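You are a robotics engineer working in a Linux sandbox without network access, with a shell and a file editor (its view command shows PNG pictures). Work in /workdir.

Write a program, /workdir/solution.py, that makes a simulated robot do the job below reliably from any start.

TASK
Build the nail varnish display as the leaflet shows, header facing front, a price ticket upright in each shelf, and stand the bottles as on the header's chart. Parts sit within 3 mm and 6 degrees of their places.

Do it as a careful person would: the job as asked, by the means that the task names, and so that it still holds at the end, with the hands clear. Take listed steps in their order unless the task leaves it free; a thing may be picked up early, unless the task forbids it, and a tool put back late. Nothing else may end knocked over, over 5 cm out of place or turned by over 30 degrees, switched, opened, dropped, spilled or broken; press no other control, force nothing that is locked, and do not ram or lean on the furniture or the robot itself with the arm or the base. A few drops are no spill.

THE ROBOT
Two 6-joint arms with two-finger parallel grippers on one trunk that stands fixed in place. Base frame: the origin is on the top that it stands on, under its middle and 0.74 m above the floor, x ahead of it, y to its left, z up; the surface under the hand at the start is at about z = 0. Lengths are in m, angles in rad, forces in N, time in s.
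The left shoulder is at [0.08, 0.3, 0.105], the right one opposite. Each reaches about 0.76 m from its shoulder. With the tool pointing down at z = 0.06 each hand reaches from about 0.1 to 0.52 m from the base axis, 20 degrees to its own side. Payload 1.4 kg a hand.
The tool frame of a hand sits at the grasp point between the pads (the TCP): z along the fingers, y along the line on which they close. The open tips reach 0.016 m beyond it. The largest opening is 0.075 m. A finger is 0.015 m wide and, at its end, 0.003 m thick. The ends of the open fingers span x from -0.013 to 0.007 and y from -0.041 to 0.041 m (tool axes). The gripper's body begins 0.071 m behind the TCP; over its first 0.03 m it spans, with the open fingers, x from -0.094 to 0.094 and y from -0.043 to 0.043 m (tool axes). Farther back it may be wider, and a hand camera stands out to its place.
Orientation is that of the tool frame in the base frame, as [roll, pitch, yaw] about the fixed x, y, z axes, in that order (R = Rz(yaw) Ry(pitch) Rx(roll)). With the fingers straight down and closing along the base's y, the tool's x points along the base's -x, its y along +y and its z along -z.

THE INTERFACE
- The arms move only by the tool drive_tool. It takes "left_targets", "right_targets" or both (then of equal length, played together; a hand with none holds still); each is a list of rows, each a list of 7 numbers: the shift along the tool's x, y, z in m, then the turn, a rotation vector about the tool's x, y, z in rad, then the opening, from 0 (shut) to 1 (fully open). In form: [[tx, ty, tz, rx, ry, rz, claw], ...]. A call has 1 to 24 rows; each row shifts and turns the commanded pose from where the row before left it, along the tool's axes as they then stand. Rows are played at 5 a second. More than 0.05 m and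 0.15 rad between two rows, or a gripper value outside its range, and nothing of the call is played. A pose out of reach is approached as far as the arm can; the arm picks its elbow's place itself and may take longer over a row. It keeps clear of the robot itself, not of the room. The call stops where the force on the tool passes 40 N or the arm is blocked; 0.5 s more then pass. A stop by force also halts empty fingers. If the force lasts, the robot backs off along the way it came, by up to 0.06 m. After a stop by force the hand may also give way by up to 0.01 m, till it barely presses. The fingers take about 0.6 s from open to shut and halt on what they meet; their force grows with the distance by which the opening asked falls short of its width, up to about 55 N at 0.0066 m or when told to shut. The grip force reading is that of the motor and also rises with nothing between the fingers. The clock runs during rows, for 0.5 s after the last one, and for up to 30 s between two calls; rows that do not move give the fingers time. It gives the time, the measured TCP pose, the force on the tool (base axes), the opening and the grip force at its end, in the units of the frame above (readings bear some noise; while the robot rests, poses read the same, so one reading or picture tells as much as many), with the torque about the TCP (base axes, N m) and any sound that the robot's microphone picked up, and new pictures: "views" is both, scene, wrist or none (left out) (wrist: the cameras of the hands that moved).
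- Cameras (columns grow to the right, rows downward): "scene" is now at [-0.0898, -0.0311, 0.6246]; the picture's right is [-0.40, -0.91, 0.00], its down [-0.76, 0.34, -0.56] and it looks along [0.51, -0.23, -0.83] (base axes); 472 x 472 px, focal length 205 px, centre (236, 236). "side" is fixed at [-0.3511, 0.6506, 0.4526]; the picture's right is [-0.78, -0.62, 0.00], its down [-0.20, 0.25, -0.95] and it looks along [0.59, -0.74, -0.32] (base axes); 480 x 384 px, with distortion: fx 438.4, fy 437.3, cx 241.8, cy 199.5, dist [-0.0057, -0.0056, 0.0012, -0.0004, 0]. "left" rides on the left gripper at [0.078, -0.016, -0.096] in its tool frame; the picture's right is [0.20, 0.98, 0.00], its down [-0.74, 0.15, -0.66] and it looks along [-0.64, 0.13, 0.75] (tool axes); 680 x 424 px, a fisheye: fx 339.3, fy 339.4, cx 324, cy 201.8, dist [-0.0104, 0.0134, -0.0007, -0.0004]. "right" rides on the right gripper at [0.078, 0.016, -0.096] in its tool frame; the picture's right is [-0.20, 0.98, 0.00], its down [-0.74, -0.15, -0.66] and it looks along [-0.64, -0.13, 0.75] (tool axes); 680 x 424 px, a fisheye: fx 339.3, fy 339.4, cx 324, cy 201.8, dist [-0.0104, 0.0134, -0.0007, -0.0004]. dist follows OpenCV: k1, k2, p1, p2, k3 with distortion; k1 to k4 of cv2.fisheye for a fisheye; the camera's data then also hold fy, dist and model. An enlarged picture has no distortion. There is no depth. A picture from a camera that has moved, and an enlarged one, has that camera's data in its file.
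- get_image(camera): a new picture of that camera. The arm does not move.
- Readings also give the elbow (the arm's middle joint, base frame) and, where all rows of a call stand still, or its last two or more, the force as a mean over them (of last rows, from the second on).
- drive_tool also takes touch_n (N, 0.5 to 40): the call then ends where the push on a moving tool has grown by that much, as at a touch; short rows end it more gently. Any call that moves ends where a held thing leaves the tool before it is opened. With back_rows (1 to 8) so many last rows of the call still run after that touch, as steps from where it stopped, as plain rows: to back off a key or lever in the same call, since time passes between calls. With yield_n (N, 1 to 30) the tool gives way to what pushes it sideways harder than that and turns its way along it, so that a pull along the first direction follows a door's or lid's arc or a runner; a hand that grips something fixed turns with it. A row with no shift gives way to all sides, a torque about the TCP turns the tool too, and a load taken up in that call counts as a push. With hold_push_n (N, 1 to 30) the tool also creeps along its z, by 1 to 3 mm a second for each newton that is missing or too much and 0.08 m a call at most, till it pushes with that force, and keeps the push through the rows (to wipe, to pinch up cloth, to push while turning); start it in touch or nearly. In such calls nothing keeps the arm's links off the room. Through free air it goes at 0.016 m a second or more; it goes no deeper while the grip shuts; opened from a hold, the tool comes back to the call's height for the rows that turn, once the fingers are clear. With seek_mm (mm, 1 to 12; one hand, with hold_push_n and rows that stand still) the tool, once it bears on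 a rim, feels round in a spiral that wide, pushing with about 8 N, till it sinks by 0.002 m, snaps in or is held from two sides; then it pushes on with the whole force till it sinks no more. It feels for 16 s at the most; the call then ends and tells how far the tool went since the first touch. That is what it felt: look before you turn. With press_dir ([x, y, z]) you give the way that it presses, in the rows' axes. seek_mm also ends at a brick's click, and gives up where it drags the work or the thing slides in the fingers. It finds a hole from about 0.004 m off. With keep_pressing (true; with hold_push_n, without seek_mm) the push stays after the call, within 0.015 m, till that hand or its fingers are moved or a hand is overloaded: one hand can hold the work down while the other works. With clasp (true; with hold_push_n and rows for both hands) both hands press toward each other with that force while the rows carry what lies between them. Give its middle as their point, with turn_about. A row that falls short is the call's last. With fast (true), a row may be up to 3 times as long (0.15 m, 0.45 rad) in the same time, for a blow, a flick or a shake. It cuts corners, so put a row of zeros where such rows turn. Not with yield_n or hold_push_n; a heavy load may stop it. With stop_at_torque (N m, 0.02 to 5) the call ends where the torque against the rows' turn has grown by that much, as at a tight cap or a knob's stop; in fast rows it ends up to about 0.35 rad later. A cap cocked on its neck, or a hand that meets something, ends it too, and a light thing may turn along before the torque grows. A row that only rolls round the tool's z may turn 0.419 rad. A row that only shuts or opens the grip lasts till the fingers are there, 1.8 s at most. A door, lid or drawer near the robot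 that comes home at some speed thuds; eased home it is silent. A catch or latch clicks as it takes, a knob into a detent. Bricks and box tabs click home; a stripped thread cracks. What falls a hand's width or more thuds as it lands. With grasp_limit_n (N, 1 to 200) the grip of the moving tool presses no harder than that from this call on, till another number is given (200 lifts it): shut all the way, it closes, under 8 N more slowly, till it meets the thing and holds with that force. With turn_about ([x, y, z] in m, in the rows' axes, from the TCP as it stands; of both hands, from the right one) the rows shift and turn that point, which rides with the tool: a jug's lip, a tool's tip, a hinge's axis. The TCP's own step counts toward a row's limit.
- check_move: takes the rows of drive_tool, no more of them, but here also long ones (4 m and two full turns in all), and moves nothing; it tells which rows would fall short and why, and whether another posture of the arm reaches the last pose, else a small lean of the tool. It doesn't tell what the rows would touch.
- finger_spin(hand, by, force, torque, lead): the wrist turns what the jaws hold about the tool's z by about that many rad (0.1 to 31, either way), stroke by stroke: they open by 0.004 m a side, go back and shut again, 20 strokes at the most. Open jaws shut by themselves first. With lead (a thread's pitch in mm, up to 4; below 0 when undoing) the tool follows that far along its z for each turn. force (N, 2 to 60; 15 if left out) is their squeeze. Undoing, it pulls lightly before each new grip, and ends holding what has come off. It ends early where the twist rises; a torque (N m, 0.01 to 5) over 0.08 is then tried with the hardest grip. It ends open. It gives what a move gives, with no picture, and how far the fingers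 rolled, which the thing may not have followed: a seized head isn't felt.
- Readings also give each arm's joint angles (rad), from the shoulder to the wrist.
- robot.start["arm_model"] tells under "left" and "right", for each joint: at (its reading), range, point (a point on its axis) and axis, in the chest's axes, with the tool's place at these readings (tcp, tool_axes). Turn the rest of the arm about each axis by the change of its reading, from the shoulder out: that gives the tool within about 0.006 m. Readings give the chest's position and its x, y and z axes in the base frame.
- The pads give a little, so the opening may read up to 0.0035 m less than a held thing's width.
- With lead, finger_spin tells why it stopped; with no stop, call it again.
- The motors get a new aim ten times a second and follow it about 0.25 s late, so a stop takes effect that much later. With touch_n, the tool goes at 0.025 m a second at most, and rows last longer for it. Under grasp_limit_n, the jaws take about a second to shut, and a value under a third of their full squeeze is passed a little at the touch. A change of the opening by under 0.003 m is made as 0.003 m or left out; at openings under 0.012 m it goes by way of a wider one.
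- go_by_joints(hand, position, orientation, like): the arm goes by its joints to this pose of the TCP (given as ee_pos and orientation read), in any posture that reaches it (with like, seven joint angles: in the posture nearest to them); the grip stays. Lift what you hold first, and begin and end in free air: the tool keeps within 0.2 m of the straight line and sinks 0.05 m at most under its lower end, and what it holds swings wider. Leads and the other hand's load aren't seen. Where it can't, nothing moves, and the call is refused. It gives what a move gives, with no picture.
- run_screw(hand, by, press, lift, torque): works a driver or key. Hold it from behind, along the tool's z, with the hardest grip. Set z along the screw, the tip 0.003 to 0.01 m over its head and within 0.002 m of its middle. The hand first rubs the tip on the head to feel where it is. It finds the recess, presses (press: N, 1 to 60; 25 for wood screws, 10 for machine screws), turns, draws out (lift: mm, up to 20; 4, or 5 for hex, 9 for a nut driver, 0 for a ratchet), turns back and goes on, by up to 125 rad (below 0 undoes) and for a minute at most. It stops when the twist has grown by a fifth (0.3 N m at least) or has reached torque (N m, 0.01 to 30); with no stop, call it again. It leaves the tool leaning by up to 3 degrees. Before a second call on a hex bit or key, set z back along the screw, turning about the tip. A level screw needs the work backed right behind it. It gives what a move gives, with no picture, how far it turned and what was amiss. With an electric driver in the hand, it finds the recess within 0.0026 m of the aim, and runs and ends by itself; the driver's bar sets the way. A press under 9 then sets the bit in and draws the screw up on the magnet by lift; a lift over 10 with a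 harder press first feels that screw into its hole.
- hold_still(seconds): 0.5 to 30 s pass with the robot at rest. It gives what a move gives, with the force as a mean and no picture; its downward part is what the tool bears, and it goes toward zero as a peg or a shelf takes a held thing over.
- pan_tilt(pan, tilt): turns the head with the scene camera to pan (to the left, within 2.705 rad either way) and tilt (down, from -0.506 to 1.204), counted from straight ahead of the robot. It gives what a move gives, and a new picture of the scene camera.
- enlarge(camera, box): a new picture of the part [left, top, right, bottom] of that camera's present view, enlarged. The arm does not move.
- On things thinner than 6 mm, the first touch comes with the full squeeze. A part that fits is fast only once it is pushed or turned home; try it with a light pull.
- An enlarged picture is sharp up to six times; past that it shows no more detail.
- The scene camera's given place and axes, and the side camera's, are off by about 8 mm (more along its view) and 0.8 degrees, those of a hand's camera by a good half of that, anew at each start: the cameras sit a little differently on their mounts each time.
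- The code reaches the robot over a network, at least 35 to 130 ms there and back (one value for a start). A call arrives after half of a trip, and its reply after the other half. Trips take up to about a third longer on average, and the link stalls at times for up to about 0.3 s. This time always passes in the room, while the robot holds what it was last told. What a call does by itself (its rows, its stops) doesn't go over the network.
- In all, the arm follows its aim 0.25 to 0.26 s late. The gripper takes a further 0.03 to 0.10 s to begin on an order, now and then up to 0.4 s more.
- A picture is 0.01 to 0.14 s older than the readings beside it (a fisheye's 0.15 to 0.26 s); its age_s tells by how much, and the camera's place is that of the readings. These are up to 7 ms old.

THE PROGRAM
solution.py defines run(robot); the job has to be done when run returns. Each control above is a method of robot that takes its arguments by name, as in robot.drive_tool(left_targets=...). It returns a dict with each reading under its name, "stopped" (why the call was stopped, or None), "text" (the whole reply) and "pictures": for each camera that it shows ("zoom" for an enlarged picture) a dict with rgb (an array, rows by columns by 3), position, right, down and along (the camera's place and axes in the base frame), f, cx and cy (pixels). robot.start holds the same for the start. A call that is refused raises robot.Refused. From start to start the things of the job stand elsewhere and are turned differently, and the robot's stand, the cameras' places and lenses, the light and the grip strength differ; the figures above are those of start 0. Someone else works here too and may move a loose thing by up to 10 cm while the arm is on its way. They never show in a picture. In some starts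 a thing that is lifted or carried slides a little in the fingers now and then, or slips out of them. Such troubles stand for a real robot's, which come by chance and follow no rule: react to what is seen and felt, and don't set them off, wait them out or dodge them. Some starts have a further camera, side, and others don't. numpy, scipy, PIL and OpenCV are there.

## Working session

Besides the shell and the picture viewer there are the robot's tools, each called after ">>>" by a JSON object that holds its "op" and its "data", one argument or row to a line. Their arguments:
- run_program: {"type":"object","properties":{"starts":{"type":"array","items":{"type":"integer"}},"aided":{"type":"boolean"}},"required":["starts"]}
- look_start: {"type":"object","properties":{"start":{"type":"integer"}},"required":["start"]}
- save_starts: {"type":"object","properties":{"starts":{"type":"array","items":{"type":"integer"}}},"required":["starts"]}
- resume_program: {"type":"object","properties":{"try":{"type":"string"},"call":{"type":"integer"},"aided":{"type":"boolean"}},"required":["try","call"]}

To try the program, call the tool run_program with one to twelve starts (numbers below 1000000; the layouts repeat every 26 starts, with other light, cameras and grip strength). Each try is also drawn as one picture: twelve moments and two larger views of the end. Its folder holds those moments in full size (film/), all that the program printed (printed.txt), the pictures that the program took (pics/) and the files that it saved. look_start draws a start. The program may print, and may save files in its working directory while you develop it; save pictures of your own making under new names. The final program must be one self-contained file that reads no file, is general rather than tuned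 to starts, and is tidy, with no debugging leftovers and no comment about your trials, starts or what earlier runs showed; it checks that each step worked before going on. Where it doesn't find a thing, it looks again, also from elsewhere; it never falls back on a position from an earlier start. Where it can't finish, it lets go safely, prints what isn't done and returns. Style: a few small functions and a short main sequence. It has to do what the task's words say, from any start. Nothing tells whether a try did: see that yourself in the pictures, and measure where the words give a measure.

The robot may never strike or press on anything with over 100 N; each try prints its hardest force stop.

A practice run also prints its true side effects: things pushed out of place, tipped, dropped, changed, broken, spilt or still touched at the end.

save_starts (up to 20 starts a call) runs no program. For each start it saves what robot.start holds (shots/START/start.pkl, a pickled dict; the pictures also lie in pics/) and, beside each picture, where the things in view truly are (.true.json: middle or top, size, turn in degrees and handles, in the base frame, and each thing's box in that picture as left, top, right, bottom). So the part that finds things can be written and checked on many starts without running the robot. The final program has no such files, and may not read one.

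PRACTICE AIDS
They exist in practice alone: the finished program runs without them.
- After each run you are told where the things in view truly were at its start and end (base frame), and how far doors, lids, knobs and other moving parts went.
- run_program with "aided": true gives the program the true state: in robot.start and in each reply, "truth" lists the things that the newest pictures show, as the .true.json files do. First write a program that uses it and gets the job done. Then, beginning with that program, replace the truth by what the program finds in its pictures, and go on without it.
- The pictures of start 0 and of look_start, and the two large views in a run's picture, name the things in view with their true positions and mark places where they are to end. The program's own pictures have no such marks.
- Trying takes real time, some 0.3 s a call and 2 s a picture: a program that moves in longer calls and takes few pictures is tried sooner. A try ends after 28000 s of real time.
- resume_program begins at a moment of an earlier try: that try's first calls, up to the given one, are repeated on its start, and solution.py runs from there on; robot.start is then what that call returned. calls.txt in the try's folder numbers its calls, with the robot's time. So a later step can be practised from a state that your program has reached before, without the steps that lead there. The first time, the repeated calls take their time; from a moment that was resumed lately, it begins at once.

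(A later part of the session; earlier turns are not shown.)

>>> {"op": "run_program", "data": {
  "starts": [259,285,241,270,238,239,248,255],
  "aided": true
}}

```text
start 259: the program ran to its end; ended at 2302 s after 1518 calls; force stops 0; side effects: none; picture: runs/047_start259/film.png
truly, at the start (base frame, m): black display base middle [0.36, 0.142, 0.013], turned 172.0 degrees; purple stepped side middle [0.43, -0.062, 0.062], turned -75.0 degrees; purple stepped side middle [0.444, -0.116, 0.062], turned -75.0 degrees; white shelf bar middle [0.132, 0.148, 0.008], turned 30.0 degrees; white shelf bar middle [0.386, 0.406, 0.008], turned 93.0 degrees; white shelf bar middle [0.573, 0.175, 0.008], turned -4.0 degrees; pink header card middle [0.476, 0.357, 0.074], turned -101.0 degrees; yellow price ticket middle [0.383, -0.243, 0.023], turned -82.0 degrees; yellow price ticket middle [0.432, -0.236, 0.023], turned -82.0 degrees; yellow price ticket middle [0.482, -0.228, 0.023], turned -82.0 degrees; red nail varnish middle [0.329, -0.148, 0.033], turned -95.0 degrees; pink nail varnish middle [0.247, -0.165, 0.033], turned 127.0 degrees; orange nail varnish middle [0.225, -0.308, 0.033], turned -105.0 degrees; yellow nail varnish middle [0.308, 0.006, 0.033], turned -104.0 degrees; green nail varnish middle [0.227, -0.012, 0.033], turned -117.0 degrees; teal nail varnish middle [0.199, -0.16, 0.033], turned -101.0 degrees
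truly, at the end (base frame, m): black display base middle [0.335, 0.099, 0.013], turned -178.0 degrees; purple stepped side middle [0.404, 0.102, 0.063], turned -178.0 degrees; purple stepped side middle [0.265, 0.097, 0.063], turned -178.0 degrees; white shelf bar middle [0.332, 0.155, 0.039], turned -178.0 degrees; white shelf bar middle [0.335, 0.11, 0.067], turned -178.0 degrees; white shelf bar middle [0.336, 0.063, 0.095], turned -178.0 degrees; pink header card middle [0.336, 0.028, 0.159], turned -178.0 degrees; yellow price ticket middle [0.335, 0.078, 0.109], turned 2.0 degrees; yellow price ticket middle [0.335, 0.125, 0.081], turned -178.0 degrees; red nail varnish middle [0.375, 0.263, 0.033], turned -6.0 degrees; pink nail varnish middle [0.247, -0.165, 0.033], turned 127.0 degrees; orange nail varnish middle [0.225, -0.308, 0.033], turned -105.0 degrees; yellow nail varnish middle [0.138, -0.076, 0.033], turned -140.0 degrees; green nail varnish middle [0.152, 0.045, 0.033], turned -71.0 degrees; teal nail varnish middle [0.199, -0.16, 0.033], turned -101.0 degrees; blue nail varnish middle [0.377, 0.058, 0.125], turned -107.0 degrees

start 285: the program ran to its end; ended at 2303 s after 1289 calls; force stops 0; side effects: display header is still touched; picture: runs/047_start285/film.png
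truly, at the start (base frame, m): black display base middle [0.36, 0.142, 0.013], turned 172.0 degrees; purple stepped side middle [0.43, -0.062, 0.062], turned -75.0 degrees; purple stepped side middle [0.444, -0.116, 0.062], turned -75.0 degrees; white shelf bar middle [0.132, 0.148, 0.008], turned 30.0 degrees; white shelf bar middle [0.386, 0.406, 0.008], turned 93.0 degrees; white shelf bar middle [0.573, 0.175, 0.008], turned -4.0 degrees; pink header card middle [0.476, 0.357, 0.074], turned -101.0 degrees; yellow price ticket middle [0.383, -0.243, 0.023], turned -82.0 degrees; yellow price ticket middle [0.432, -0.236, 0.023], turned -82.0 degrees; yellow price ticket middle [0.482, -0.228, 0.023], turned -82.0 degrees; red nail varnish middle [0.329, -0.148, 0.033], turned -95.0 degrees; pink nail varnish middle [0.247, -0.165, 0.033], turned 127.0 degrees; orange nail varnish middle [0.225, -0.308, 0.033], turned -105.0 degrees; yellow nail varnish middle [0.308, 0.006, 0.033], turned -104.0 degrees; green nail varnish middle [0.227, -0.012, 0.033], turned -117.0 degrees; teal nail varnish middle [0.199, -0.16, 0.033], turned -101.0 degrees
truly, at the end (base frame, m): black display base middle [0.315, 0.126, 0.013], turned -176.0 degrees; purple stepped side middle [0.383, 0.13, 0.063], turned -176.0 degrees; purple stepped side middle [0.243, 0.121, 0.063], turned -176.0 degrees; white shelf bar middle [0.311, 0.182, 0.039], turned -176.0 degrees; white shelf bar middle [0.313, 0.136, 0.067], turned -176.0 degrees; white shelf bar middle [0.315, 0.09, 0.095], turned -176.0 degrees; pink header card middle [0.314, 0.056, 0.16], turned -176.0 degrees; yellow price ticket middle [0.383, -0.243, 0.023], turned -82.0 degrees; yellow price ticket middle [0.432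, -0.236, 0.023], turned -82.0 degrees; yellow price ticket middle [0.482, -0.228, 0.023], turned -82.0 degrees; red nail varnish middle [0.138, 0.001, 0.033], turned -108.0 degrees; pink nail varnish middle [0.247, -0.165, 0.033], turned 127.0 degrees; orange nail varnish middle [0.225, -0.308, 0.033], turned -105.0 degrees; yellow nail varnish middle [0.308, 0.006, 0.033], turned -104.0 degrees; green nail varnish middle [0.227, -0.012, 0.033], turned -117.0 degrees; teal nail varnish middle [0.199, -0.16, 0.033], turned -101.0 degrees

start 241: the program ran to its end; ended at 1715 s after 1087 calls; force stops 0; side effects: none; picture: runs/047_start241/film.png
truly, at the start (base frame, m): black display base middle [0.379, -0.126, 0.013], turned -88.0 degrees; purple stepped side middle [0.427, -0.267, 0.062], turned -90.0 degrees; purple stepped side middle [0.426, -0.323, 0.062], turned -90.0 degrees; white shelf bar middle [0.122, -0.117, 0.008], turned -43.0 degrees; white shelf bar middle [0.169, 0.12, 0.008], turned -172.0 degrees; white shelf bar middle [0.382, 0.127, 0.008], turned 118.0 degrees; pink header card middle [0.528, -0.005, 0.074], turned -92.0 degrees; yellow price ticket middle [0.349, -0.44, 0.023], turned -106.0 degrees; yellow price ticket middle [0.397, -0.453, 0.023], turned -106.0 degrees; yellow price ticket middle [0.446, -0.467, 0.023], turned -106.0 degrees; red nail varnish middle [0.182, -0.34, 0.033], turned -86.0 degrees; pink nail varnish middle [0.313, -0.357, 0.033], turned -64.0 degrees; orange nail varnish middle [0.181, -0.426, 0.033], turned -54.0 degrees; yellow nail varnish middle [0.238, -0.197, 0.033], turned -85.0 degrees; green nail varnish middle [0.271, -0.255, 0.033], turned -97.0 degrees; teal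 nail varnish middle [0.298, -0.423, 0.033], turned -174.0 degrees
truly, at the end (base frame, m): black display base middle [0.395, -0.069, 0.013], turned -88.0 degrees; purple stepped side middle [0.393, 0.001, 0.063], turned -88.0 degrees; purple stepped side middle [0.398, -0.139, 0.063], turned -88.0 degrees; white shelf bar middle [0.34, -0.071, 0.039], turned -88.0 degrees; white shelf bar middle [0.386, -0.069, 0.067], turned -88.0 degrees; white shelf bar middle [0.432, -0.068, 0.095], turned -88.0 degrees; pink header card middle [0.465, -0.067, 0.159], turned -88.0 degrees; yellow price ticket middle [0.325, -0.071, 0.053], turned 92.0 degrees; yellow price ticket middle [0.371, -0.069, 0.081], turned 92.0 degrees; yellow price ticket middle [0.418, -0.069, 0.109], turned 92.0 degrees; red nail varnish middle [0.345, -0.031, 0.069], turned 11.0 degrees; pink nail varnish middle [0.347, -0.072, 0.069], turned -6.0 degrees; orange nail varnish middle [0.349, -0.112, 0.069], turned 50.0 degrees; yellow nail varnish middle [0.391, -0.028, 0.097], turned -24.0 degrees; green nail varnish middle [0.393, -0.068, 0.097], turned -30.0 degrees; teal nail varnish middle [0.395, -0.109, 0.097], turned 175.0 degrees

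start 270: the program ran to its end; ended at 1934 s after 1289 calls; force stops 0; side effects: none; picture: runs/047_start270/film.png
truly, at the start (base frame, m): black display base middle [0.379, 0.096, 0.013], turned -99.0 degrees; purple stepped side middle [0.409, -0.086, 0.062], turned -87.0 degrees; purple stepped side middle [0.411, -0.142, 0.062], turned -87.0 degrees; white shelf bar middle [0.211, 0.105, 0.008], turned -102.0 degrees; white shelf bar middle [0.288, 0.311, 0.008], turned -81.0 degrees; white shelf bar middle [0.409, 0.358, 0.008], turned -89.0 degrees; pink header card middle [0.536, 0.292, 0.074], turned -90.0 degrees; yellow price ticket middle [0.405, -0.21, 0.023], turned -123.0 degrees; yellow price ticket middle [0.446, -0.237, 0.023], turned -123.0 degrees; yellow price ticket middle [0.488, -0.265, 0.023], turned -123.0 degrees; red nail varnish middle [0.196, -0.037, 0.033], turned -97.0 degrees; pink nail varnish middle [0.191, -0.123, 0.033], turned -92.0 degrees; orange nail varnish middle [0.323, -0.341, 0.033], turned -126.0 degrees; yellow nail varnish middle [0.298, -0.068, 0.033], turned -85.0 degrees; green nail varnish middle [0.242, -0.02, 0.033], turned -92.0 degrees; teal nail varnish middle [0.307, -0.197, 0.033], turned 64.0 degrees
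truly, at the end (base frame, m): black display base middle [0.379, 0.096, 0.013], turned -99.0 degrees; purple stepped side middle [0.39, 0.165, 0.063], turned -99.0 degrees; purple stepped side middle [0.369, 0.027, 0.063], turned -99.0 degrees; white shelf bar middle [0.325, 0.105, 0.039], turned -99.0 degrees; white shelf bar middle [0.415, 0.09, 0.095], turned -99.0 degrees; white shelf bar middle [0.37, 0.098, 0.067], turned -99.0 degrees; pink header card middle [0.448, 0.084, 0.159], turned -99.0 degrees; yellow price ticket middle [0.356, 0.1, 0.081], turned -99.0 degrees; yellow price ticket middle [0.4, 0.091, 0.109], turned -99.0 degrees; yellow price ticket middle [0.31, 0.107, 0.053], turned -99.0 degrees; red nail varnish middle [0.337, 0.143, 0.069], turned -24.0 degrees; pink nail varnish middle [0.332, 0.104, 0.069], turned -32.0 degrees; orange nail varnish middle [0.325, 0.064, 0.069], turned -49.0 degrees; yellow nail varnish middle [0.383, 0.136, 0.097], turned -53.0 degrees; green nail varnish middle [0.377, 0.096, 0.097], turned -7.0 degrees; teal nail varnish middle [0.371, 0.058, 0.097], turned 157.0 degrees

start 238: the program ran to its end; ended at 1359 s after 912 calls; force stops 0; side effects: none; picture: runs/047_start238/film.png
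truly, at the start (base frame, m): black display base middle [0.405, -0.224, 0.013], turned -91.0 degrees; purple stepped side middle [0.424, -0.369, 0.062], turned -98.0 degrees; purple stepped side middle [0.417, -0.425, 0.062], turned -98.0 degrees; white shelf bar middle [0.14, -0.143, 0.008], turned 7.0 degrees; white shelf bar middle [0.21, -0.001, 0.008], turned 150.0 degrees; white shelf bar middle [0.366, -0.011, 0.008], turned -102.0 degrees; pink header card middle [0.586, -0.044, 0.074], turned -72.0 degrees; yellow price ticket middle [0.38, -0.538, 0.023], turned -98.0 degrees; yellow price ticket middle [0.43, -0.545, 0.023], turned -98.0 degrees; yellow price ticket middle [0.479, -0.552, 0.023], turned -98.0 degrees; red nail varnish middle [0.307, -0.478, 0.033], turned -95.0 degrees; pink nail varnish middle [0.166, -0.39, 0.033], turned -69.0 degrees; orange nail varnish middle [0.195, -0.58, 0.033], turned -123.0 degrees; yellow nail varnish middle [0.211, -0.308, 0.033], turned -101.0 degrees; green nail varnish middle [0.271, -0.269, 0.033], turned -83.0 degrees; teal nail varnish middle [0.184, -0.513, 0.033], turned -63.0 degrees
truly, at the end (base frame, m): black display base middle [0.405, -0.224, 0.013], turned -91.0 degrees; purple stepped side middle [0.407, -0.154, 0.063], turned -91.0 degrees; purple stepped side middle [0.404, -0.294, 0.063], turned -91.0 degrees; white shelf bar middle [0.396, -0.225, 0.067], turned -91.0 degrees; white shelf bar middle [0.35, -0.223, 0.039], turned -91.0 degrees; white shelf bar middle [0.442, -0.225, 0.095], turned -91.0 degrees; pink header card middle [0.478, -0.226, 0.159], turned -91.0 degrees; yellow price ticket middle [0.427, -0.226, 0.109], turned -91.0 degrees; yellow price ticket middle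 [0.381, -0.225, 0.081], turned -91.0 degrees; yellow price ticket middle [0.334, -0.222, 0.053], turned -91.0 degrees; red nail varnish middle [0.357, -0.184, 0.069], turned -33.0 degrees; pink nail varnish middle [0.357, -0.224, 0.069], turned 13.0 degrees; orange nail varnish middle [0.356, -0.264, 0.069], turned -47.0 degrees; yellow nail varnish middle [0.404, -0.186, 0.097], turned -151.0 degrees; green nail varnish middle [0.403, -0.225, 0.097], turned -51.0 degrees; teal nail varnish middle [0.402, -0.265, 0.097], turned 57.0 degrees

start 239: the program ran to its end; ended at 2302 s after 1618 calls; force stops 0; side effects: none; picture: runs/047_start239/film.png
truly, at the start (base frame, m): black display base middle [0.252, -0.122, 0.013], turned 11.0 degrees; purple stepped side middle [0.416, -0.271, 0.062], turned -98.0 degrees; purple stepped side middle [0.409, -0.327, 0.062], turned -98.0 degrees; white shelf bar middle [0.203, 0.163, 0.008], turned 110.0 degrees; white shelf bar middle [0.487, -0.079, 0.008], turned 144.0 degrees; white shelf bar middle [0.353, 0.158, 0.008], turned -73.0 degrees; pink header card middle [0.521, 0.131, 0.074], turned -75.0 degrees; yellow price ticket middle [0.351, -0.457, 0.023], turned -83.0 degrees; yellow price ticket middle [0.401, -0.451, 0.023], turned -83.0 degrees; yellow price ticket middle [0.45, -0.445, 0.023], turned -83.0 degrees; red nail varnish middle [0.187, -0.359, 0.033], turned -38.0 degrees; pink nail varnish middle [0.149, -0.305, 0.033], turned -90.0 degrees; orange nail varnish middle [0.216, -0.474, 0.033], turned 66.0 degrees; yellow nail varnish middle [0.292, -0.257, 0.033], turned -94.0 degrees; green nail varnish middle [0.222, -0.267, 0.033], turned 91.0 degrees; teal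 nail varnish middle [0.389, -0.388, 0.033], turned -102.0 degrees
truly, at the end (base frame, m): black display base middle [0.268, -0.101, 0.013], turned -4.0 degrees; purple stepped side middle [0.338, -0.105, 0.063], turned -4.0 degrees; purple stepped side middle [0.198, -0.095, 0.063], turned -4.0 degrees; white shelf bar middle [0.265, -0.157, 0.039], turned -4.0 degrees; white shelf bar middle [0.27, -0.064, 0.095], turned -4.0 degrees; white shelf bar middle [0.268, -0.109, 0.067], turned -4.0 degrees; pink header card middle [0.273, -0.031, 0.159], turned -4.0 degrees; yellow price ticket middle [0.27, -0.079, 0.109], turned -4.0 degrees; yellow price ticket middle [0.267, -0.125, 0.081], turned -4.0 degrees; yellow price ticket middle [0.264, -0.173, 0.053], turned -4.0 degrees; red nail varnish middle [0.187, -0.359, 0.033], turned -38.0 degrees; pink nail varnish middle [0.149, -0.305, 0.033], turned -90.0 degrees; orange nail varnish middle [0.216, -0.474, 0.033], turned 66.0 degrees; yellow nail varnish middle [0.229, -0.1, 0.097], turned -6.0 degrees; green nail varnish middle [0.268, -0.103, 0.097], turned 126.0 degrees; teal nail varnish middle [0.389, -0.388, 0.033], turned -102.0 degrees

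start 248: the program ran to its end; ended at 881 s after 544 calls; force stops 0; side effects: none; picture: runs/047_start248/film.png
truly, at the start (base frame, m): black display base middle [0.375, -0.329, 0.013], turned -178.0 degrees; purple stepped side middle [0.418, -0.464, 0.062], turned -87.0 degrees; purple stepped side middle [0.421, -0.52, 0.062], turned -87.0 degrees; white shelf bar middle [0.193, -0.16, 0.008], turned -153.0 degrees; white shelf bar middle [0.339, -0.093, 0.008], turned -92.0 degrees; white shelf bar middle [0.408, 0.024, 0.008], turned 86.0 degrees; pink header card middle [0.545, -0.165, 0.074], turned -56.0 degrees; yellow price ticket middle [0.398, -0.61, 0.023], turned -116.0 degrees; yellow price ticket middle [0.443, -0.632, 0.023], turned -116.0 degrees; yellow price ticket middle [0.488, -0.654, 0.023], turned -116.0 degrees; red nail varnish middle [0.304, -0.57, 0.033], turned -170.0 degrees; pink nail varnish middle [0.113, -0.498, 0.033], turned -96.0 degrees; orange nail varnish middle [0.125, -0.668, 0.033], turned 103.0 degrees; yellow nail varnish middle [0.184, -0.364, 0.033], turned -96.0 degrees; green nail varnish middle [0.258, -0.449, 0.033], turned -95.0 degrees; teal nail varnish middle [0.262, -0.557, 0.033], turned -85.0 degrees
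truly, at the end (base frame, m): black display base middle [0.419, -0.288, 0.013], turned -172.0 degrees; purple stepped side middle [0.488, -0.278, 0.063], turned -172.0 degrees; purple stepped side middle [0.349, -0.298, 0.063], turned -172.0 degrees; white shelf bar middle [0.418, -0.277, 0.067], turned -172.0 degrees; white shelf bar middle [0.411, -0.232, 0.039], turned -172.0 degrees; white shelf bar middle [0.423, -0.323, 0.095], turned -172.0 degrees; pink header card middle [0.545, -0.165, 0.074], turned -56.0 degrees; yellow price ticket middle [0.398, -0.61, 0.023], turned -116.0 degrees; yellow price ticket middle [0.443, -0.632, 0.023], turned -116.0 degrees; yellow price ticket middle [0.488, -0.654, 0.023], turned -116.0 degrees; red nail varnish middle [0.304, -0.57, 0.033], turned -170.0 degrees; pink nail varnish middle [0.113, -0.498, 0.033], turned -96.0 degrees; orange nail varnish middle [0.125, -0.668, 0.033], turned 103.0 degrees; yellow nail varnish middle [0.184, -0.364, 0.033], turned -96.0 degrees; green nail varnish middle [0.258, -0.449, 0.033], turned -95.0 degrees; teal nail varnish middle [0.262, -0.557, 0.033], turned -85.0 degrees

start 255: the program ran to its end; ended at 1797 s after 1200 calls; force stops 0; side effects: none; picture: runs/047_start255/film.png
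truly, at the start (base frame, m): black display base middle [0.411, -0.209, 0.013], turned 72.0 degrees; purple stepped side middle [0.429, -0.371, 0.062], turned -86.0 degrees; purple stepped side middle [0.433, -0.427, 0.062], turned -86.0 degrees; white shelf bar middle [0.225, -0.025, 0.008], turned -87.0 degrees; white shelf bar middle [0.35, 0.091, 0.008], turned -134.0 degrees; white shelf bar middle [0.104, -0.134, 0.008], turned -59.0 degrees; pink header card middle [0.545, 0.011, 0.074], turned -87.0 degrees; yellow price ticket middle [0.38, -0.558, 0.023], turned -72.0 degrees; yellow price ticket middle [0.428, -0.543, 0.023], turned -72.0 degrees; yellow price ticket middle [0.476, -0.528, 0.023], turned -72.0 degrees; red nail varnish middle [0.295, -0.473, 0.033], turned -57.0 degrees; pink nail varnish middle [0.187, -0.373, 0.033], turned -75.0 degrees; orange nail varnish middle [0.224, -0.595, 0.033], turned -75.0 degrees; yellow nail varnish middle [0.251, -0.234, 0.033], turned -58.0 degrees; green nail varnish middle [0.242, -0.361, 0.033], turned 134.0 degrees; teal nail varnish middle [0.181, -0.52, 0.033], turned -92.0 degrees
truly, at the end (base frame, m): black display base middle [0.406, -0.117, 0.013], turned 2.0 degrees; purple stepped side middle [0.476, -0.114, 0.063], turned 2.0 degrees; purple stepped side middle [0.336, -0.119, 0.063], turned 2.0 degrees; white shelf bar middle [0.407, -0.173, 0.039], turned 2.0 degrees; white shelf bar middle [0.406, -0.126, 0.067], turned 2.0 degrees; white shelf bar middle [0.405, -0.08, 0.095], turned 2.0 degrees; pink header card middle [0.404, -0.045, 0.159], turned 2.0 degrees; yellow price ticket middle [0.405, -0.096, 0.109], turned 2.0 degrees; yellow price ticket middle [0.408, -0.142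, 0.081], turned 2.0 degrees; yellow price ticket middle [0.409, -0.188, 0.053], turned 2.0 degrees; red nail varnish middle [0.368, -0.168, 0.069], turned 98.0 degrees; pink nail varnish middle [0.408, -0.167, 0.069], turned -52.0 degrees; orange nail varnish middle [0.448, -0.166, 0.069], turned -12.0 degrees; yellow nail varnish middle [0.367, -0.121, 0.097], turned 33.0 degrees; green nail varnish middle [0.406, -0.119, 0.097], turned -151.0 degrees; teal nail varnish middle [0.446, -0.118, 0.097], turned -29.0 degrees
```

```bash
cd /workdir; python3 sumr.py 047 12 | cut -c1-260
```

```text
== 238 (L4) real 1481 sim 1359 si:14,18 sh:7,7,7 he:11 ti:12,7,12 bo:7,7,7,7,7,7,16,7,7
     c430 T grab ticket is not where it was
== 239 (L5) real 3456 sim 2302 si:9,14 sh:7,7,7 he:60!,60!,60!,69!,60!,68!,62!,66!,22,67!,60!,33 ti:7,30,7 bo:7,7,7,7,7
     c96 aside-base
     c668 T place header does not go in
     c965 T place header does not go in
     c1241 T grab ticket is not where it was
     c1291 T grab ticket is not where it was
     c1296 T grab ticket is not where it was
     c1369 T grab ticket is not where it was
     c1618 CRASH try: r=f(*a,**k)
== 241 (L7) real 1842 sim 1715 si:14,9,9 sh:7,16,7,12 he:11 ti:7,7,7 bo:16,7,25,7,34,7,7,7,16
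     c116 T sight display is not where it was
     c120 T sight display is not where it was
     c345 aside-shelf
     c603 T grab ticket is not where it was
== 270 (L10) real 2082 sim 1933 si:9,9 sh:12,7,7 he:18 ti:17,30!,28!,26!,23,7 bo:7,16,16,7,7,7,7,25,7
     c248 LOST shelf
     c248 T grab shelf is not where it was
     c379 T grab fingers missed header
     c420 T grab fingers missed header
     c461 T grab fingers missed header
     c784 T grab ticket is not where it was
== 248 (L14) real 1089 sim 881 si:9,9 sh:12,7,12,7,7
     c77 LOST side side ticket ticket bottle
     c111 LOST side ticket ticket
     c170 LOST header
     c241 aside-shelf
     c258 T grab fingers missed shelf
     c274 aside-shelf
     c454 aside-shelf
     c542 T next_move header cannot be brought to its place
     c542 T next_move header cannot be brought to its place
     c542 T next_move header cannot be brought to its place
     ... 6 more
     c542 PRINT Stopped: header cannot be brought to its place
     c544 PRINT Not done: header 1, ticket 1, ticket 2, ticket 3, bottle 1, bott
== 255 (L21) real 2308 sim 1797 si:9,14 sh:12,50,7 he:69!,11,11 ti:7,17,7,7 bo:7,7,16,7,7,7,25,7,7
     c96 aside-base
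     c368 T grab shelf is not where it was
     c417 T grab header is not where it was
     c601 T grab ticket is not where it was
     c684 T grab ticket is not where it was
     c740 T grab ticket is not where it was
== 285 (L25) real 2851 sim 2303 sh:7,7,7,7,7 si:14,9 bo:7 he:58!,25,73!,62!
     c126 aside-shelf
     c146 STOPPED stopped in row 7 (left hand): held thing left tool; th
     c146 T place left arm: stopped in row 7 (left hand): held thin
     c147 T sight shelf has left fingers
     c261 T refresh not found: shelf
     c383 T refresh not found: shelf
     c486 aside-shelf
     c528 aside-base
     c609 aside-bottle
     c787 aside-shelf
     ... 3 more
     c1199 T place header does not go in
     c1289 CRASH /core.py", line 1868, in fill_seat
== 259 (L25) real 3049 sim 2302 bo:7,7,7,16,12 si:14,9 sh:7,12,7,12 he:83!,62!,64!,78!,71!,68!,69!,18 ti:12,26!,27,7
     c94 aside-bottle
     c128 aside-bottle
     c162 aside-base
     c239 aside-bottle
     c302 T grab fingers missed side
     c461 aside-shelf
     c903 T place header does not go in
     c1185 T grab ticket is not where it was
     c1246 T grab ticket is not where it was
     c1255 T grab ticket is not where it was
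     c1518 CRASH st
```

```bash
cd /workdir; ls; wc -l src/*.py core.py; cat solution.py; ls runs | tail -20
```

```text
__pycache__
ana1.py
ana2.py
ana3.py
ana4.py
bench.py
bench2.py
bench3.py
build.py
cols.pkl
core.py
core_old.py
d1.txt
d2.txt
dbg.py
dev.py
dry.py
e1.py
ed.py
endv.py
exp1.py
exp2.py
exp3.py
exp4.py
feas.py
feas2.py
fit1.py
fit2.py
fit3.py
joints.txt
lay.py
lib.py
m2.py
mkreal.py
mont.py
mos.py
o1.txt
o2.txt
off.py
off2.py
pics
plot.py
pv.py
real
rect.py
resume.txt
runs
shots
solution.py
src
start0
sumr.py
surveys
sweepres.pkl
t1.py
t10.py
t11.py
t12.py
t13.py
t14.py
t15.py
t16.py
t17.py
t18.py
t19.py
t2.py
t20.py
t21.py
t22.py
t23.py
t24.py
t25.py
t26.py
t27.py
t28.py
t3.py
t30.py
t31.py
t32.py
t33.py
t34.py
t35.py
t36.py
t37.py
t38.py
t39.py
t4.py
t40.py
t41.py
t42.py
t43.py
t44.py
t45.py
t46.py
t47.py
t48.py
t49.py
t5.py
t50.py
t51.py
t52.py
t53.py
t54.py
t55.py
t56.py
t57.py
t58.py
t59.py
t6.py
t60.py
t61.py
t7.py
t8.py
t9.py
tints.pkl
trk.py
   160 src/1_geometry.py
   145 src/2_parts.py
   236 src/3_vision.py
   235 src/4_arm.py
   402 src/5_world.py
   365 src/6_planner.py
   203 src/7_skills.py
   175 src/8_job.py
  1921 core.py
  3842 total
import sys
sys.path.insert(0,"/workdir")
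from dev import *
def run(robot): dev_run(robot)
045_start253
045_start254
045_start256
045_start257
046_start234
046_start235
046_start237
046_start244
046_start247
046_start251
046_start258
046_start259
047_start238
047_start239
047_start241
047_start248
047_start255
047_start259
047_start270
047_start285
```

```bash
cd /workdir; cat src/7_skills.py
```

```text
# ---------------------------------------------------------------- handling

HOSTS = {'shelf': 'side', 'header': 'side', 'ticket': 'shelf', 'bottle': 'shelf'}
PRESSED = -3 * MM  # the level to which a part is pushed into its seat
WIGGLE = np.array([np.sqrt(np.sin(t)) * np.array([5 * MM * np.cos(4 * t), 5 * MM * np.sin(4 * t), 0, 0, 0, DEG * np.sin(3 * t)])
                   for t in np.linspace(0, 3.14, 20)])


def grab(world, move):
    """Looks at the thing from just before the grasp, and closes the fingers on it; gives the tool's pose there."""
    arm, thing = move.arm, move.thing
    arm.grip(move.opening)
    travel(world, arm, approach(arm, thing.kind, move.start @ move.first_turn @ move.grasp))
    neighbours = [other for other in world.movable(thing) if distance(other.pose, thing.pose) < .1]
    thing.vagueness = np.inf
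    thing.sure = world.look(arm, [thing] + neighbours)[1][thing].quality > GOOD_FIT
    goal, change = thing.pose @ move.first_turn @ move.grasp, offset(move.start, thing.pose)
    if not thing.sure or np.linalg.norm(change[:3]) > 10 * MM or np.linalg.norm(change[3:]) > 5 * DEG or arm.leeway(arm.solve(goal)) < 0:
        raise Trouble(f'the {thing.kind} is not where it was')
    arm.settle(arm.tool_at(approach(arm, thing.kind, backed(goal, -4 * MM))), 2.5 * MM)
    free_bias = arm.bias
    arm.settle(goal, 3.5 * MM)
    if distance(arm.tool, goal) < 5 * MM:
        arm.grip(0, 8 if thing.kind == 'ticket' and move.width > 10 * MM else 200)
    if not arm.holds(move.width) or arm.gap > move.width + 3 * MM:
        arm.bias, thing.sure = free_bias, False
        release(arm, move)
        raise Trouble(f'the fingers missed the {thing.kind}')
    return goal


def pick(world, move):
    """Takes a thing and lifts it clear of its holder."""
    arm, thing, goal = move.arm, move.thing, grab(world, move)
    world.holders, thing.racked, thing.seat = np.vstack([world.holders, thing.holder]), False, None
    arm.load, arm.hold, arm.pinch = thing, inv(move.grasp), (move.width, move.opening)
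    arm.glide(arm.line(4 * MM, arm.tool_at(lifted(arm, thing.kind, thing.pose, goal))))
    sight(world, move)


def drag(world, move):
    """The base is too heavy to hang from one rail, so that rail is only eased up, and the base is drawn over the table."""
    arm, base = move.arm, world.base
    grab(world, move)
    tools = slide(base.pose, move.target) @ move.grasp
    try:
        arm.glide(arm.line(6 * MM, *raised(tools, 20 * MM), raised(tools[-1], 5 * MM)), 0)
    finally:
        world.shift_display(arm.tool @ inv(move.grasp))
        arm.glide([arm.solve(base.pose @ move.grasp)] * 3, 0)
        release(arm, move)
    base.sure, world.site = False, None
    world.look(arm, [])


def sight(world, move):
    """Looks at the load and at the parts that form its seat; gives where the load has to go."""
    arm, thing = move.arm, move.thing
    hosts = [host for host in world.of(HOSTS.get(thing.kind)) if host.seat is not None and move.seat is not None
             and (host.kind == 'side' or abs(SEATS['shelf'][host.seat][1, 3] - SEATS[thing.kind][move.seat][1, 3]) < 20 * MM)]
    fits = world.look(arm, hosts)[1]
    if thing.kind == 'header':  # the hand's camera sees it edge-on
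        from_afar = world.glance(arm, hosts)[1]
        fits = from_afar if thing in from_afar and from_afar[thing].quality > GOOD_FIT else fits
    if fits[thing].quality < GOOD_FIT and not arm.holds(move.width):
        lose(world, arm)
    if move.seat is None:
        return move.target
    seat = world.seat(thing.kind, move.seat)
    if fits[world.base].quality < LOST_FIT and fits[world.base].seen > .2:
        world.base.sure = False
        raise Trouble('the display is not where it was')
    shifts = [offset(seat, host.pose @ inv(SEATS[host.kind][host.seat]) @ SEATS[thing.kind][move.seat])
              for host in hosts if fits[host].quality > GOOD_FIT and fits[host].seen > .15]
    return seat @ twist(np.mean(shifts or [np.zeros(6)], 0) * [1, 1, 1, 0, 0, 1])


def lose(world, arm):
    thing, arm.load = arm.load, None
    world.remove(thing)
    raise Trouble(f'the {thing.kind} has left the fingers')


def slanted(way):
    """A ticket goes in with the corner on one side ahead; it drops level when it is let go."""
    return frame(X * way * 21.6 * MM, Y * way * 8 * DEG) @ frame(-X * way * 22.6 * MM)


def lower(world, move, way, swing, scatter):
    """Feels the load down into its seat; gives how high it stays. Where it is held up it is wiggled, or else aimed anew."""
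    def tool(level, wiggle=0):
        snug = X * way * 4 * MM * (top < rim)  # once its corner is in, a ticket is drawn against that end of the slot
        return target @ frame(Z * level + snug) @ twist(aside + wiggle) @ turn @ inv(arm.hold)

    def miss():
        return offset(target, arm.tool @ arm.hold @ inv(turn))

    arm, rim, turn, target = move.arm, GRASPS[move.thing.kind].rim, slanted(way) @ move.last_turn, sight(world, move)
    top, lifting, aside, misses = rim + 4 * MM, True, np.zeros(6), 0
    while top > PRESSED and misses < 5:
        goal = max(min(top, rim) - 8 * MM, PRESSED)
        first = [top] if lifting else [min(top + MM, 5 * MM - miss()[2])] * abs(way)
        arm.glide(arm.line(2 * MM, *map(tool, first + [goal] * 3), swing=swing * int(top > rim)))
        landing, enough = miss(), max(goal, -MM) + 3.2 * MM
        probe(arm, goal, miss(), aside, way)
        if landing[2] > enough:
            target = sight(world, move)
            probe(arm, goal, miss(), aside, way)
            if not way or landing[2] < rim - 4 * MM:
                arm.glide(arm.solve(tool(landing[2], WIGGLE)) - 6 * MM * arm.give())
        top, lifting = goal, bool(min(landing[2], miss()[2]) > enough)
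        if lifting:
            top, misses = max(landing[2], rim * (landing[2] > rim - 10 * MM)) + 5 * MM, misses + 1
            aside[:2] = np.clip(aside[:2] - landing[:2] / 2 + RANDOM.normal(0, scatter, 2), -3 * MM, 3 * MM)
    return miss()[2]


def astray(thing, target):
    """How far, at the most, the foot of a thing is from where it would be at the target."""
    balls = SHAPES[thing.kind].balls
    foot = balls[balls[:, 2] < balls[:, 2].min() + MM, :3]
    return np.linalg.norm(apply(thing.pose, foot) - apply(target, foot), axis=1).max()


def place(world, move):
    """Brings the load to its target and lets go once it is seen to be in."""
    arm, thing, grasps = move.arm, move.thing, GRASPS[move.thing.kind]

    def tool(level, way):
        return target @ frame(Z * level - Y * grasps.shy) @ slanted(way) @ move.last_turn @ inv(arm.hold)

    def ease(way):
        joints = arm.solve(np.array([tool(0, way), tool(grasps.hover, way)]))
        return min(arm.leeway(joints).min() / 5, clearance(world, arm, joints, arm.gap, world.boxes(thing)).min())

    target, fitted = move.target, move.seat is not None or len(SHAPES[thing.kind].holder)
    way = max((-1, 1), key=ease) if thing.kind == 'ticket' else 0
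    travel(world, arm, arm.solve(tool(grasps.hover, way)))
    swing = max((-1, 1), key=lambda side: clearance(world, arm, arm.aimed + side * SWING[0], arm.gap, world.boxes(thing), True))
    for scatter in np.array([.35, .7, 1, 1.2]) * MM:
        target = sight(world, move)
        if arm.leeway(arm.solve(tool(grasps.hover, way))) < -.5 * DEG:
            raise Trouble(f'the {thing.kind} has slid too far in the fingers')
        arm.settle(tool(grasps.hover, way), (1.5 if fitted else 3) * MM, swing)
        if lower(world, move, way, swing, scatter) < (4 if fitted else 8) * MM:
            target = sight(world, move)
            if astray(thing, target @ slanted(way) @ move.last_turn) < 5 * MM or not fitted:
                break
        arm.glide(arm.line(3 * MM, raised(arm.tool, 8 * MM), tool(grasps.hover, way)))
    else:
        raise Trouble(f'the {thing.kind} does not go in')
    arm.glide([arm.joints] * 2, 0)
    release(arm, move)
    thing.seat, thing.vagueness, thing.pose = move.seat, np.inf, thing.pose if move.seat is None else target
    fit = world.look(arm, [thing])[1][thing]
    thing.sure = fit.quality > LOST_FIT or fit.seen < .15


def release(arm, move):
    arm.load = None
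    arm.grip(move.opening)
    arm.glide(arm.line(5 * MM, arm.tool_at(approach(arm, move.thing.kind, arm.tool))))


def let_go(arm):
    """Lowers a load that cannot be placed until it rests on something, and opens the fingers."""
    if arm.load:
        with suppress(Trouble):
            arm.play(arm.line(8 * MM, raised(arm.tool, -arm.load.pose[2, 3] - 20 * MM)), touch_n=12)
        arm.load = None
        arm.grip(arm.pinch[1])


def next_try(world, move, home, tries):
    """For the load as it now lies in the fingers: a move to its target, or else back home, or else to a free spot."""
    movable = move.thing in world.movable()
    for target, seat in [(move.target, move.seat)] * (tries < 2) + [(home, None)] * (tries < 4 or not movable):
        retry = best_move(world, [move.thing], target if seat is None else world.seat(move.thing.kind, seat))
        retry.seat = seat
        if retry.cost < CLEARING:
            return retry
    return relay(world, move.thing) if movable else retry


def carry(world, move):
    """Makes a move, and sees to it that the hand ends empty."""
    arm, home = move.arm, move.thing.levelled
    for tries in range(7):
        try:
            if arm.load is None:
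                pick(world, move)
            if tries or arm.leeway(arm.solve(raised(move.target, GRASPS[move.thing.kind].hover) @ move.last_turn @ inv(arm.hold))) < DEG:
                move = next_try(world, move, home, tries)
            return place(world, move)
        except Trouble:
            if arm.load is None:
                raise
            move.seat, seat = None, move.seat
            sight(world, move)
            move.seat = seat
    raise Trouble(f'the {move.thing.kind} cannot be put down')
```

```bash
cd /workdir; cat src/8_job.py
```

```text
# ---------------------------------------------------------------- the job

def fold(arm):
    """Lifts an arm from where it starts and folds it away."""
    start = arm.aimed
    lifted = start + np.array([0, -15, 10, 5, 0, 0]) * DEG
    corners = [start, lifted, np.r_[start[0], PARKED[1:]], PARKED]
    arm.glide(np.vstack([between(a, b, 22 * MM)[1:] for a, b in zip(corners, corners[1:])]), 0)


def calibrate(world, arm):
    """Has an arm look at the base from many sides. An arm that gets too few good views is not used."""
    visited, target, good = [PARKED], apply(world.base.pose, grid((-.06, .06), (-.06, .06), [.03])), 0
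    for reach in (.33, .33, .3, .25, .25, .3, .22, .22, .36, .4, .44, .48, .5):
        joints, scores = viewpoints(world, arm, target, reach)
        if len(joints) and good < 8:
            visited.append(joints[np.argmax(scores + .5 * np.linalg.norm(joints[:, None] - visited, axis=-1).min(1))])
            with suppress(Trouble):
                travel(world, arm, visited[-1])
                good += world.look(arm)[1][world.base].quality > GOOD_FIT
            arm.calibrated = good > 3


def inspect(world, points, subject=None):
    """Looks at the points from the best place that a hand can get to, if there is any."""
    views = [(score - .6 * reach, arm, joints) for arm in world.ready_arms for reach in (.22, .3, .42)
             for joints, score in zip(*viewpoints(world, arm, points, reach, subject))]
    for _, arm, joints in sorted(views, key=lambda view: -view[0])[:45:15]:
        with suppress(Trouble):
            travel(world, arm, joints)
            return world.look(arm)[0]


def search(world, unsearched):
    """Looks at the likeliest of the places that the scene camera left open; gives those that remain."""
    fellows = boxes_of_all(thing for thing in world.things if thing.kind in world.missing() and thing.seat is None)
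    promise = 1 / (.03 + box_distance(unsearched, fellows if len(fellows) else world.boxes()))
    near = np.linalg.norm(unsearched[:, None] - unsearched, axis=-1) < .07
    patch = near[np.argmax(np.sqrt(near.sum(1)) * promise)]
    view = inspect(world, unsearched[patch] + Z * .01)
    seen = patch & view.sees(unsearched + Z * .01, world.boxes()) if view else patch
    return unsearched[~(seen if seen.sum() > 3 else patch)]


def confirm(world, thing):
    """Looks at a doubtful find, or at the header's chart. What three looks do not confirm is forgotten."""
    if thing.sure and thing.kind == 'header':
        inspect(world, apply(thing.pose, CHART - Y * 2 * MM))
    else:
        inspect(world, apply(thing.pose, SHAPES[thing.kind].balls[:, :3]), thing)
    thing.inspections = 0 if thing.sure else thing.inspections + 1
    if thing.inspections > 2 and thing is not world.base:
        world.remove(thing)


def take_stock(world):
    """Looks round until every part is known, and has been seen from two sides."""
    unsearched = []
    for _ in range(25):
        if world.doubtful():
            confirm(world, world.doubtful()[0])
        elif world.missing():
            unsearched = search(world, unsearched if len(unsearched) else world.room.hiding_places(world.boxes()))
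    world.align_scene()
    world.map_room()


def park(world):
    for arm in world.arms:
        if abs(arm.aimed - PARKED).max() > 3 * DEG:
            travel(world, arm, PARKED)


def refresh(world):
    """Looks the table over anew if anything has gone from where it was."""
    if world.missing() or not all(thing.sure for thing in world.things if thing.seat is None):
        park(world)
        world.survey()
        world.base.sure = True
    if world.missing() or world.doubtful():
        take_stock(world)
    if world.missing() or world.doubtful():
        world.setbacks += 2
        raise Trouble('not found: ' + ', '.join(world.missing() + [thing.kind for thing in world.doubtful()]))


def persist(world, step, *details):
    """Repeats a step until it tells that there is nothing left to do, and bears a few setbacks."""
    world.setbacks = 0
    for _ in range(20):
        try:
            refresh(world)
            if step(world, *details):
                return
        except Trouble:
            world.setbacks += 1
            if world.setbacks > 8 or any(arm.load for arm in world.arms):
                raise
    raise Trouble('no headway')


def set_up_base(world):
    """Draws the base to where the arms can build on it, and makes room round it."""
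    if world.site is None:
        world.site = choose_site(world)
    if distance(world.base.pose, world.site) > 5 * MM or abs(offset(world.base.pose, world.site)[5]) > 3 * DEG:
        move = next_move(world, [world.base], world.site)
        return (drag if move.thing is world.base else carry)(world, move)
    for thing in hemmed_in(world):
        return carry(world, unblocked(world, relay(world, thing)))
    return True


def fill_seat(world, kind, number):
    thing = world.seated(kind, number)
    if thing and astray(thing, world.seat(kind, number)) < 6 * MM:
        return True
    if thing:
        thing.seat = None
    world.site = world.base.pose
    things = [thing] if thing else [world.bottle_seats()[number]] if kind == 'bottle' else world.loose(kind)
    carry(world, next_move(world, things, world.seat(kind, number), number))
    if kind == 'ticket' and (ticket := world.seated(kind, number)):  # only its face shows whether it is level
        inspect(world, apply(ticket.pose, SHAPES[kind].balls[:, :3]), ticket)


def get_ready(world):
    """Folds the arms away, surveys the table, calibrates the arms on the base, and finds the other parts."""
    for arm in world.arms:
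        fold(arm)
    world.survey()
    for pan in (-.2, -.6, .2):
        if not world.of('base'):
            world.robot.pan_tilt(pan=pan, tilt=1.)
            world.survey()
    if not world.of('base'):
        raise Trouble('not found: base')
    for arm in world.arms[::-1]:
        calibrate(world, arm)
        world.map_room()
    take_stock(world)


def review(world):
    """Looks the display over with the hands clear. A part that is plainly not in its seat does not count as done."""
    park(world)
    view = world.close_up(world.things)[0]
    for thing, fit in world.observe(view, [thing for thing in world.things if thing.seat is not None]).items():
        if fit.plain and fit.quality < LOST_FIT:
            world.remove(thing)


def withdraw(world):
    """Empties the hands and folds the arms away, as far as that can be done safely."""
    for arm in world.arms:
        with suppress(Trouble):
            let_go(arm)
    with suppress(Trouble):
        if world.room:
            park(world)


def run(robot):
    world = World(robot)
    try:
        get_ready(world)
        persist(world, set_up_base)
        for kind, number in STEPS:
            persist(world, fill_seat, kind, number)
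        review(world)
    except (Trouble, robot.Refused) as trouble:
        print('Stopped:', trouble)
    withdraw(world)
    if world.empty_seats():
        print('Not done:', ', '.join(f'{kind} {number + 1}' for kind, number in world.empty_seats()))
```

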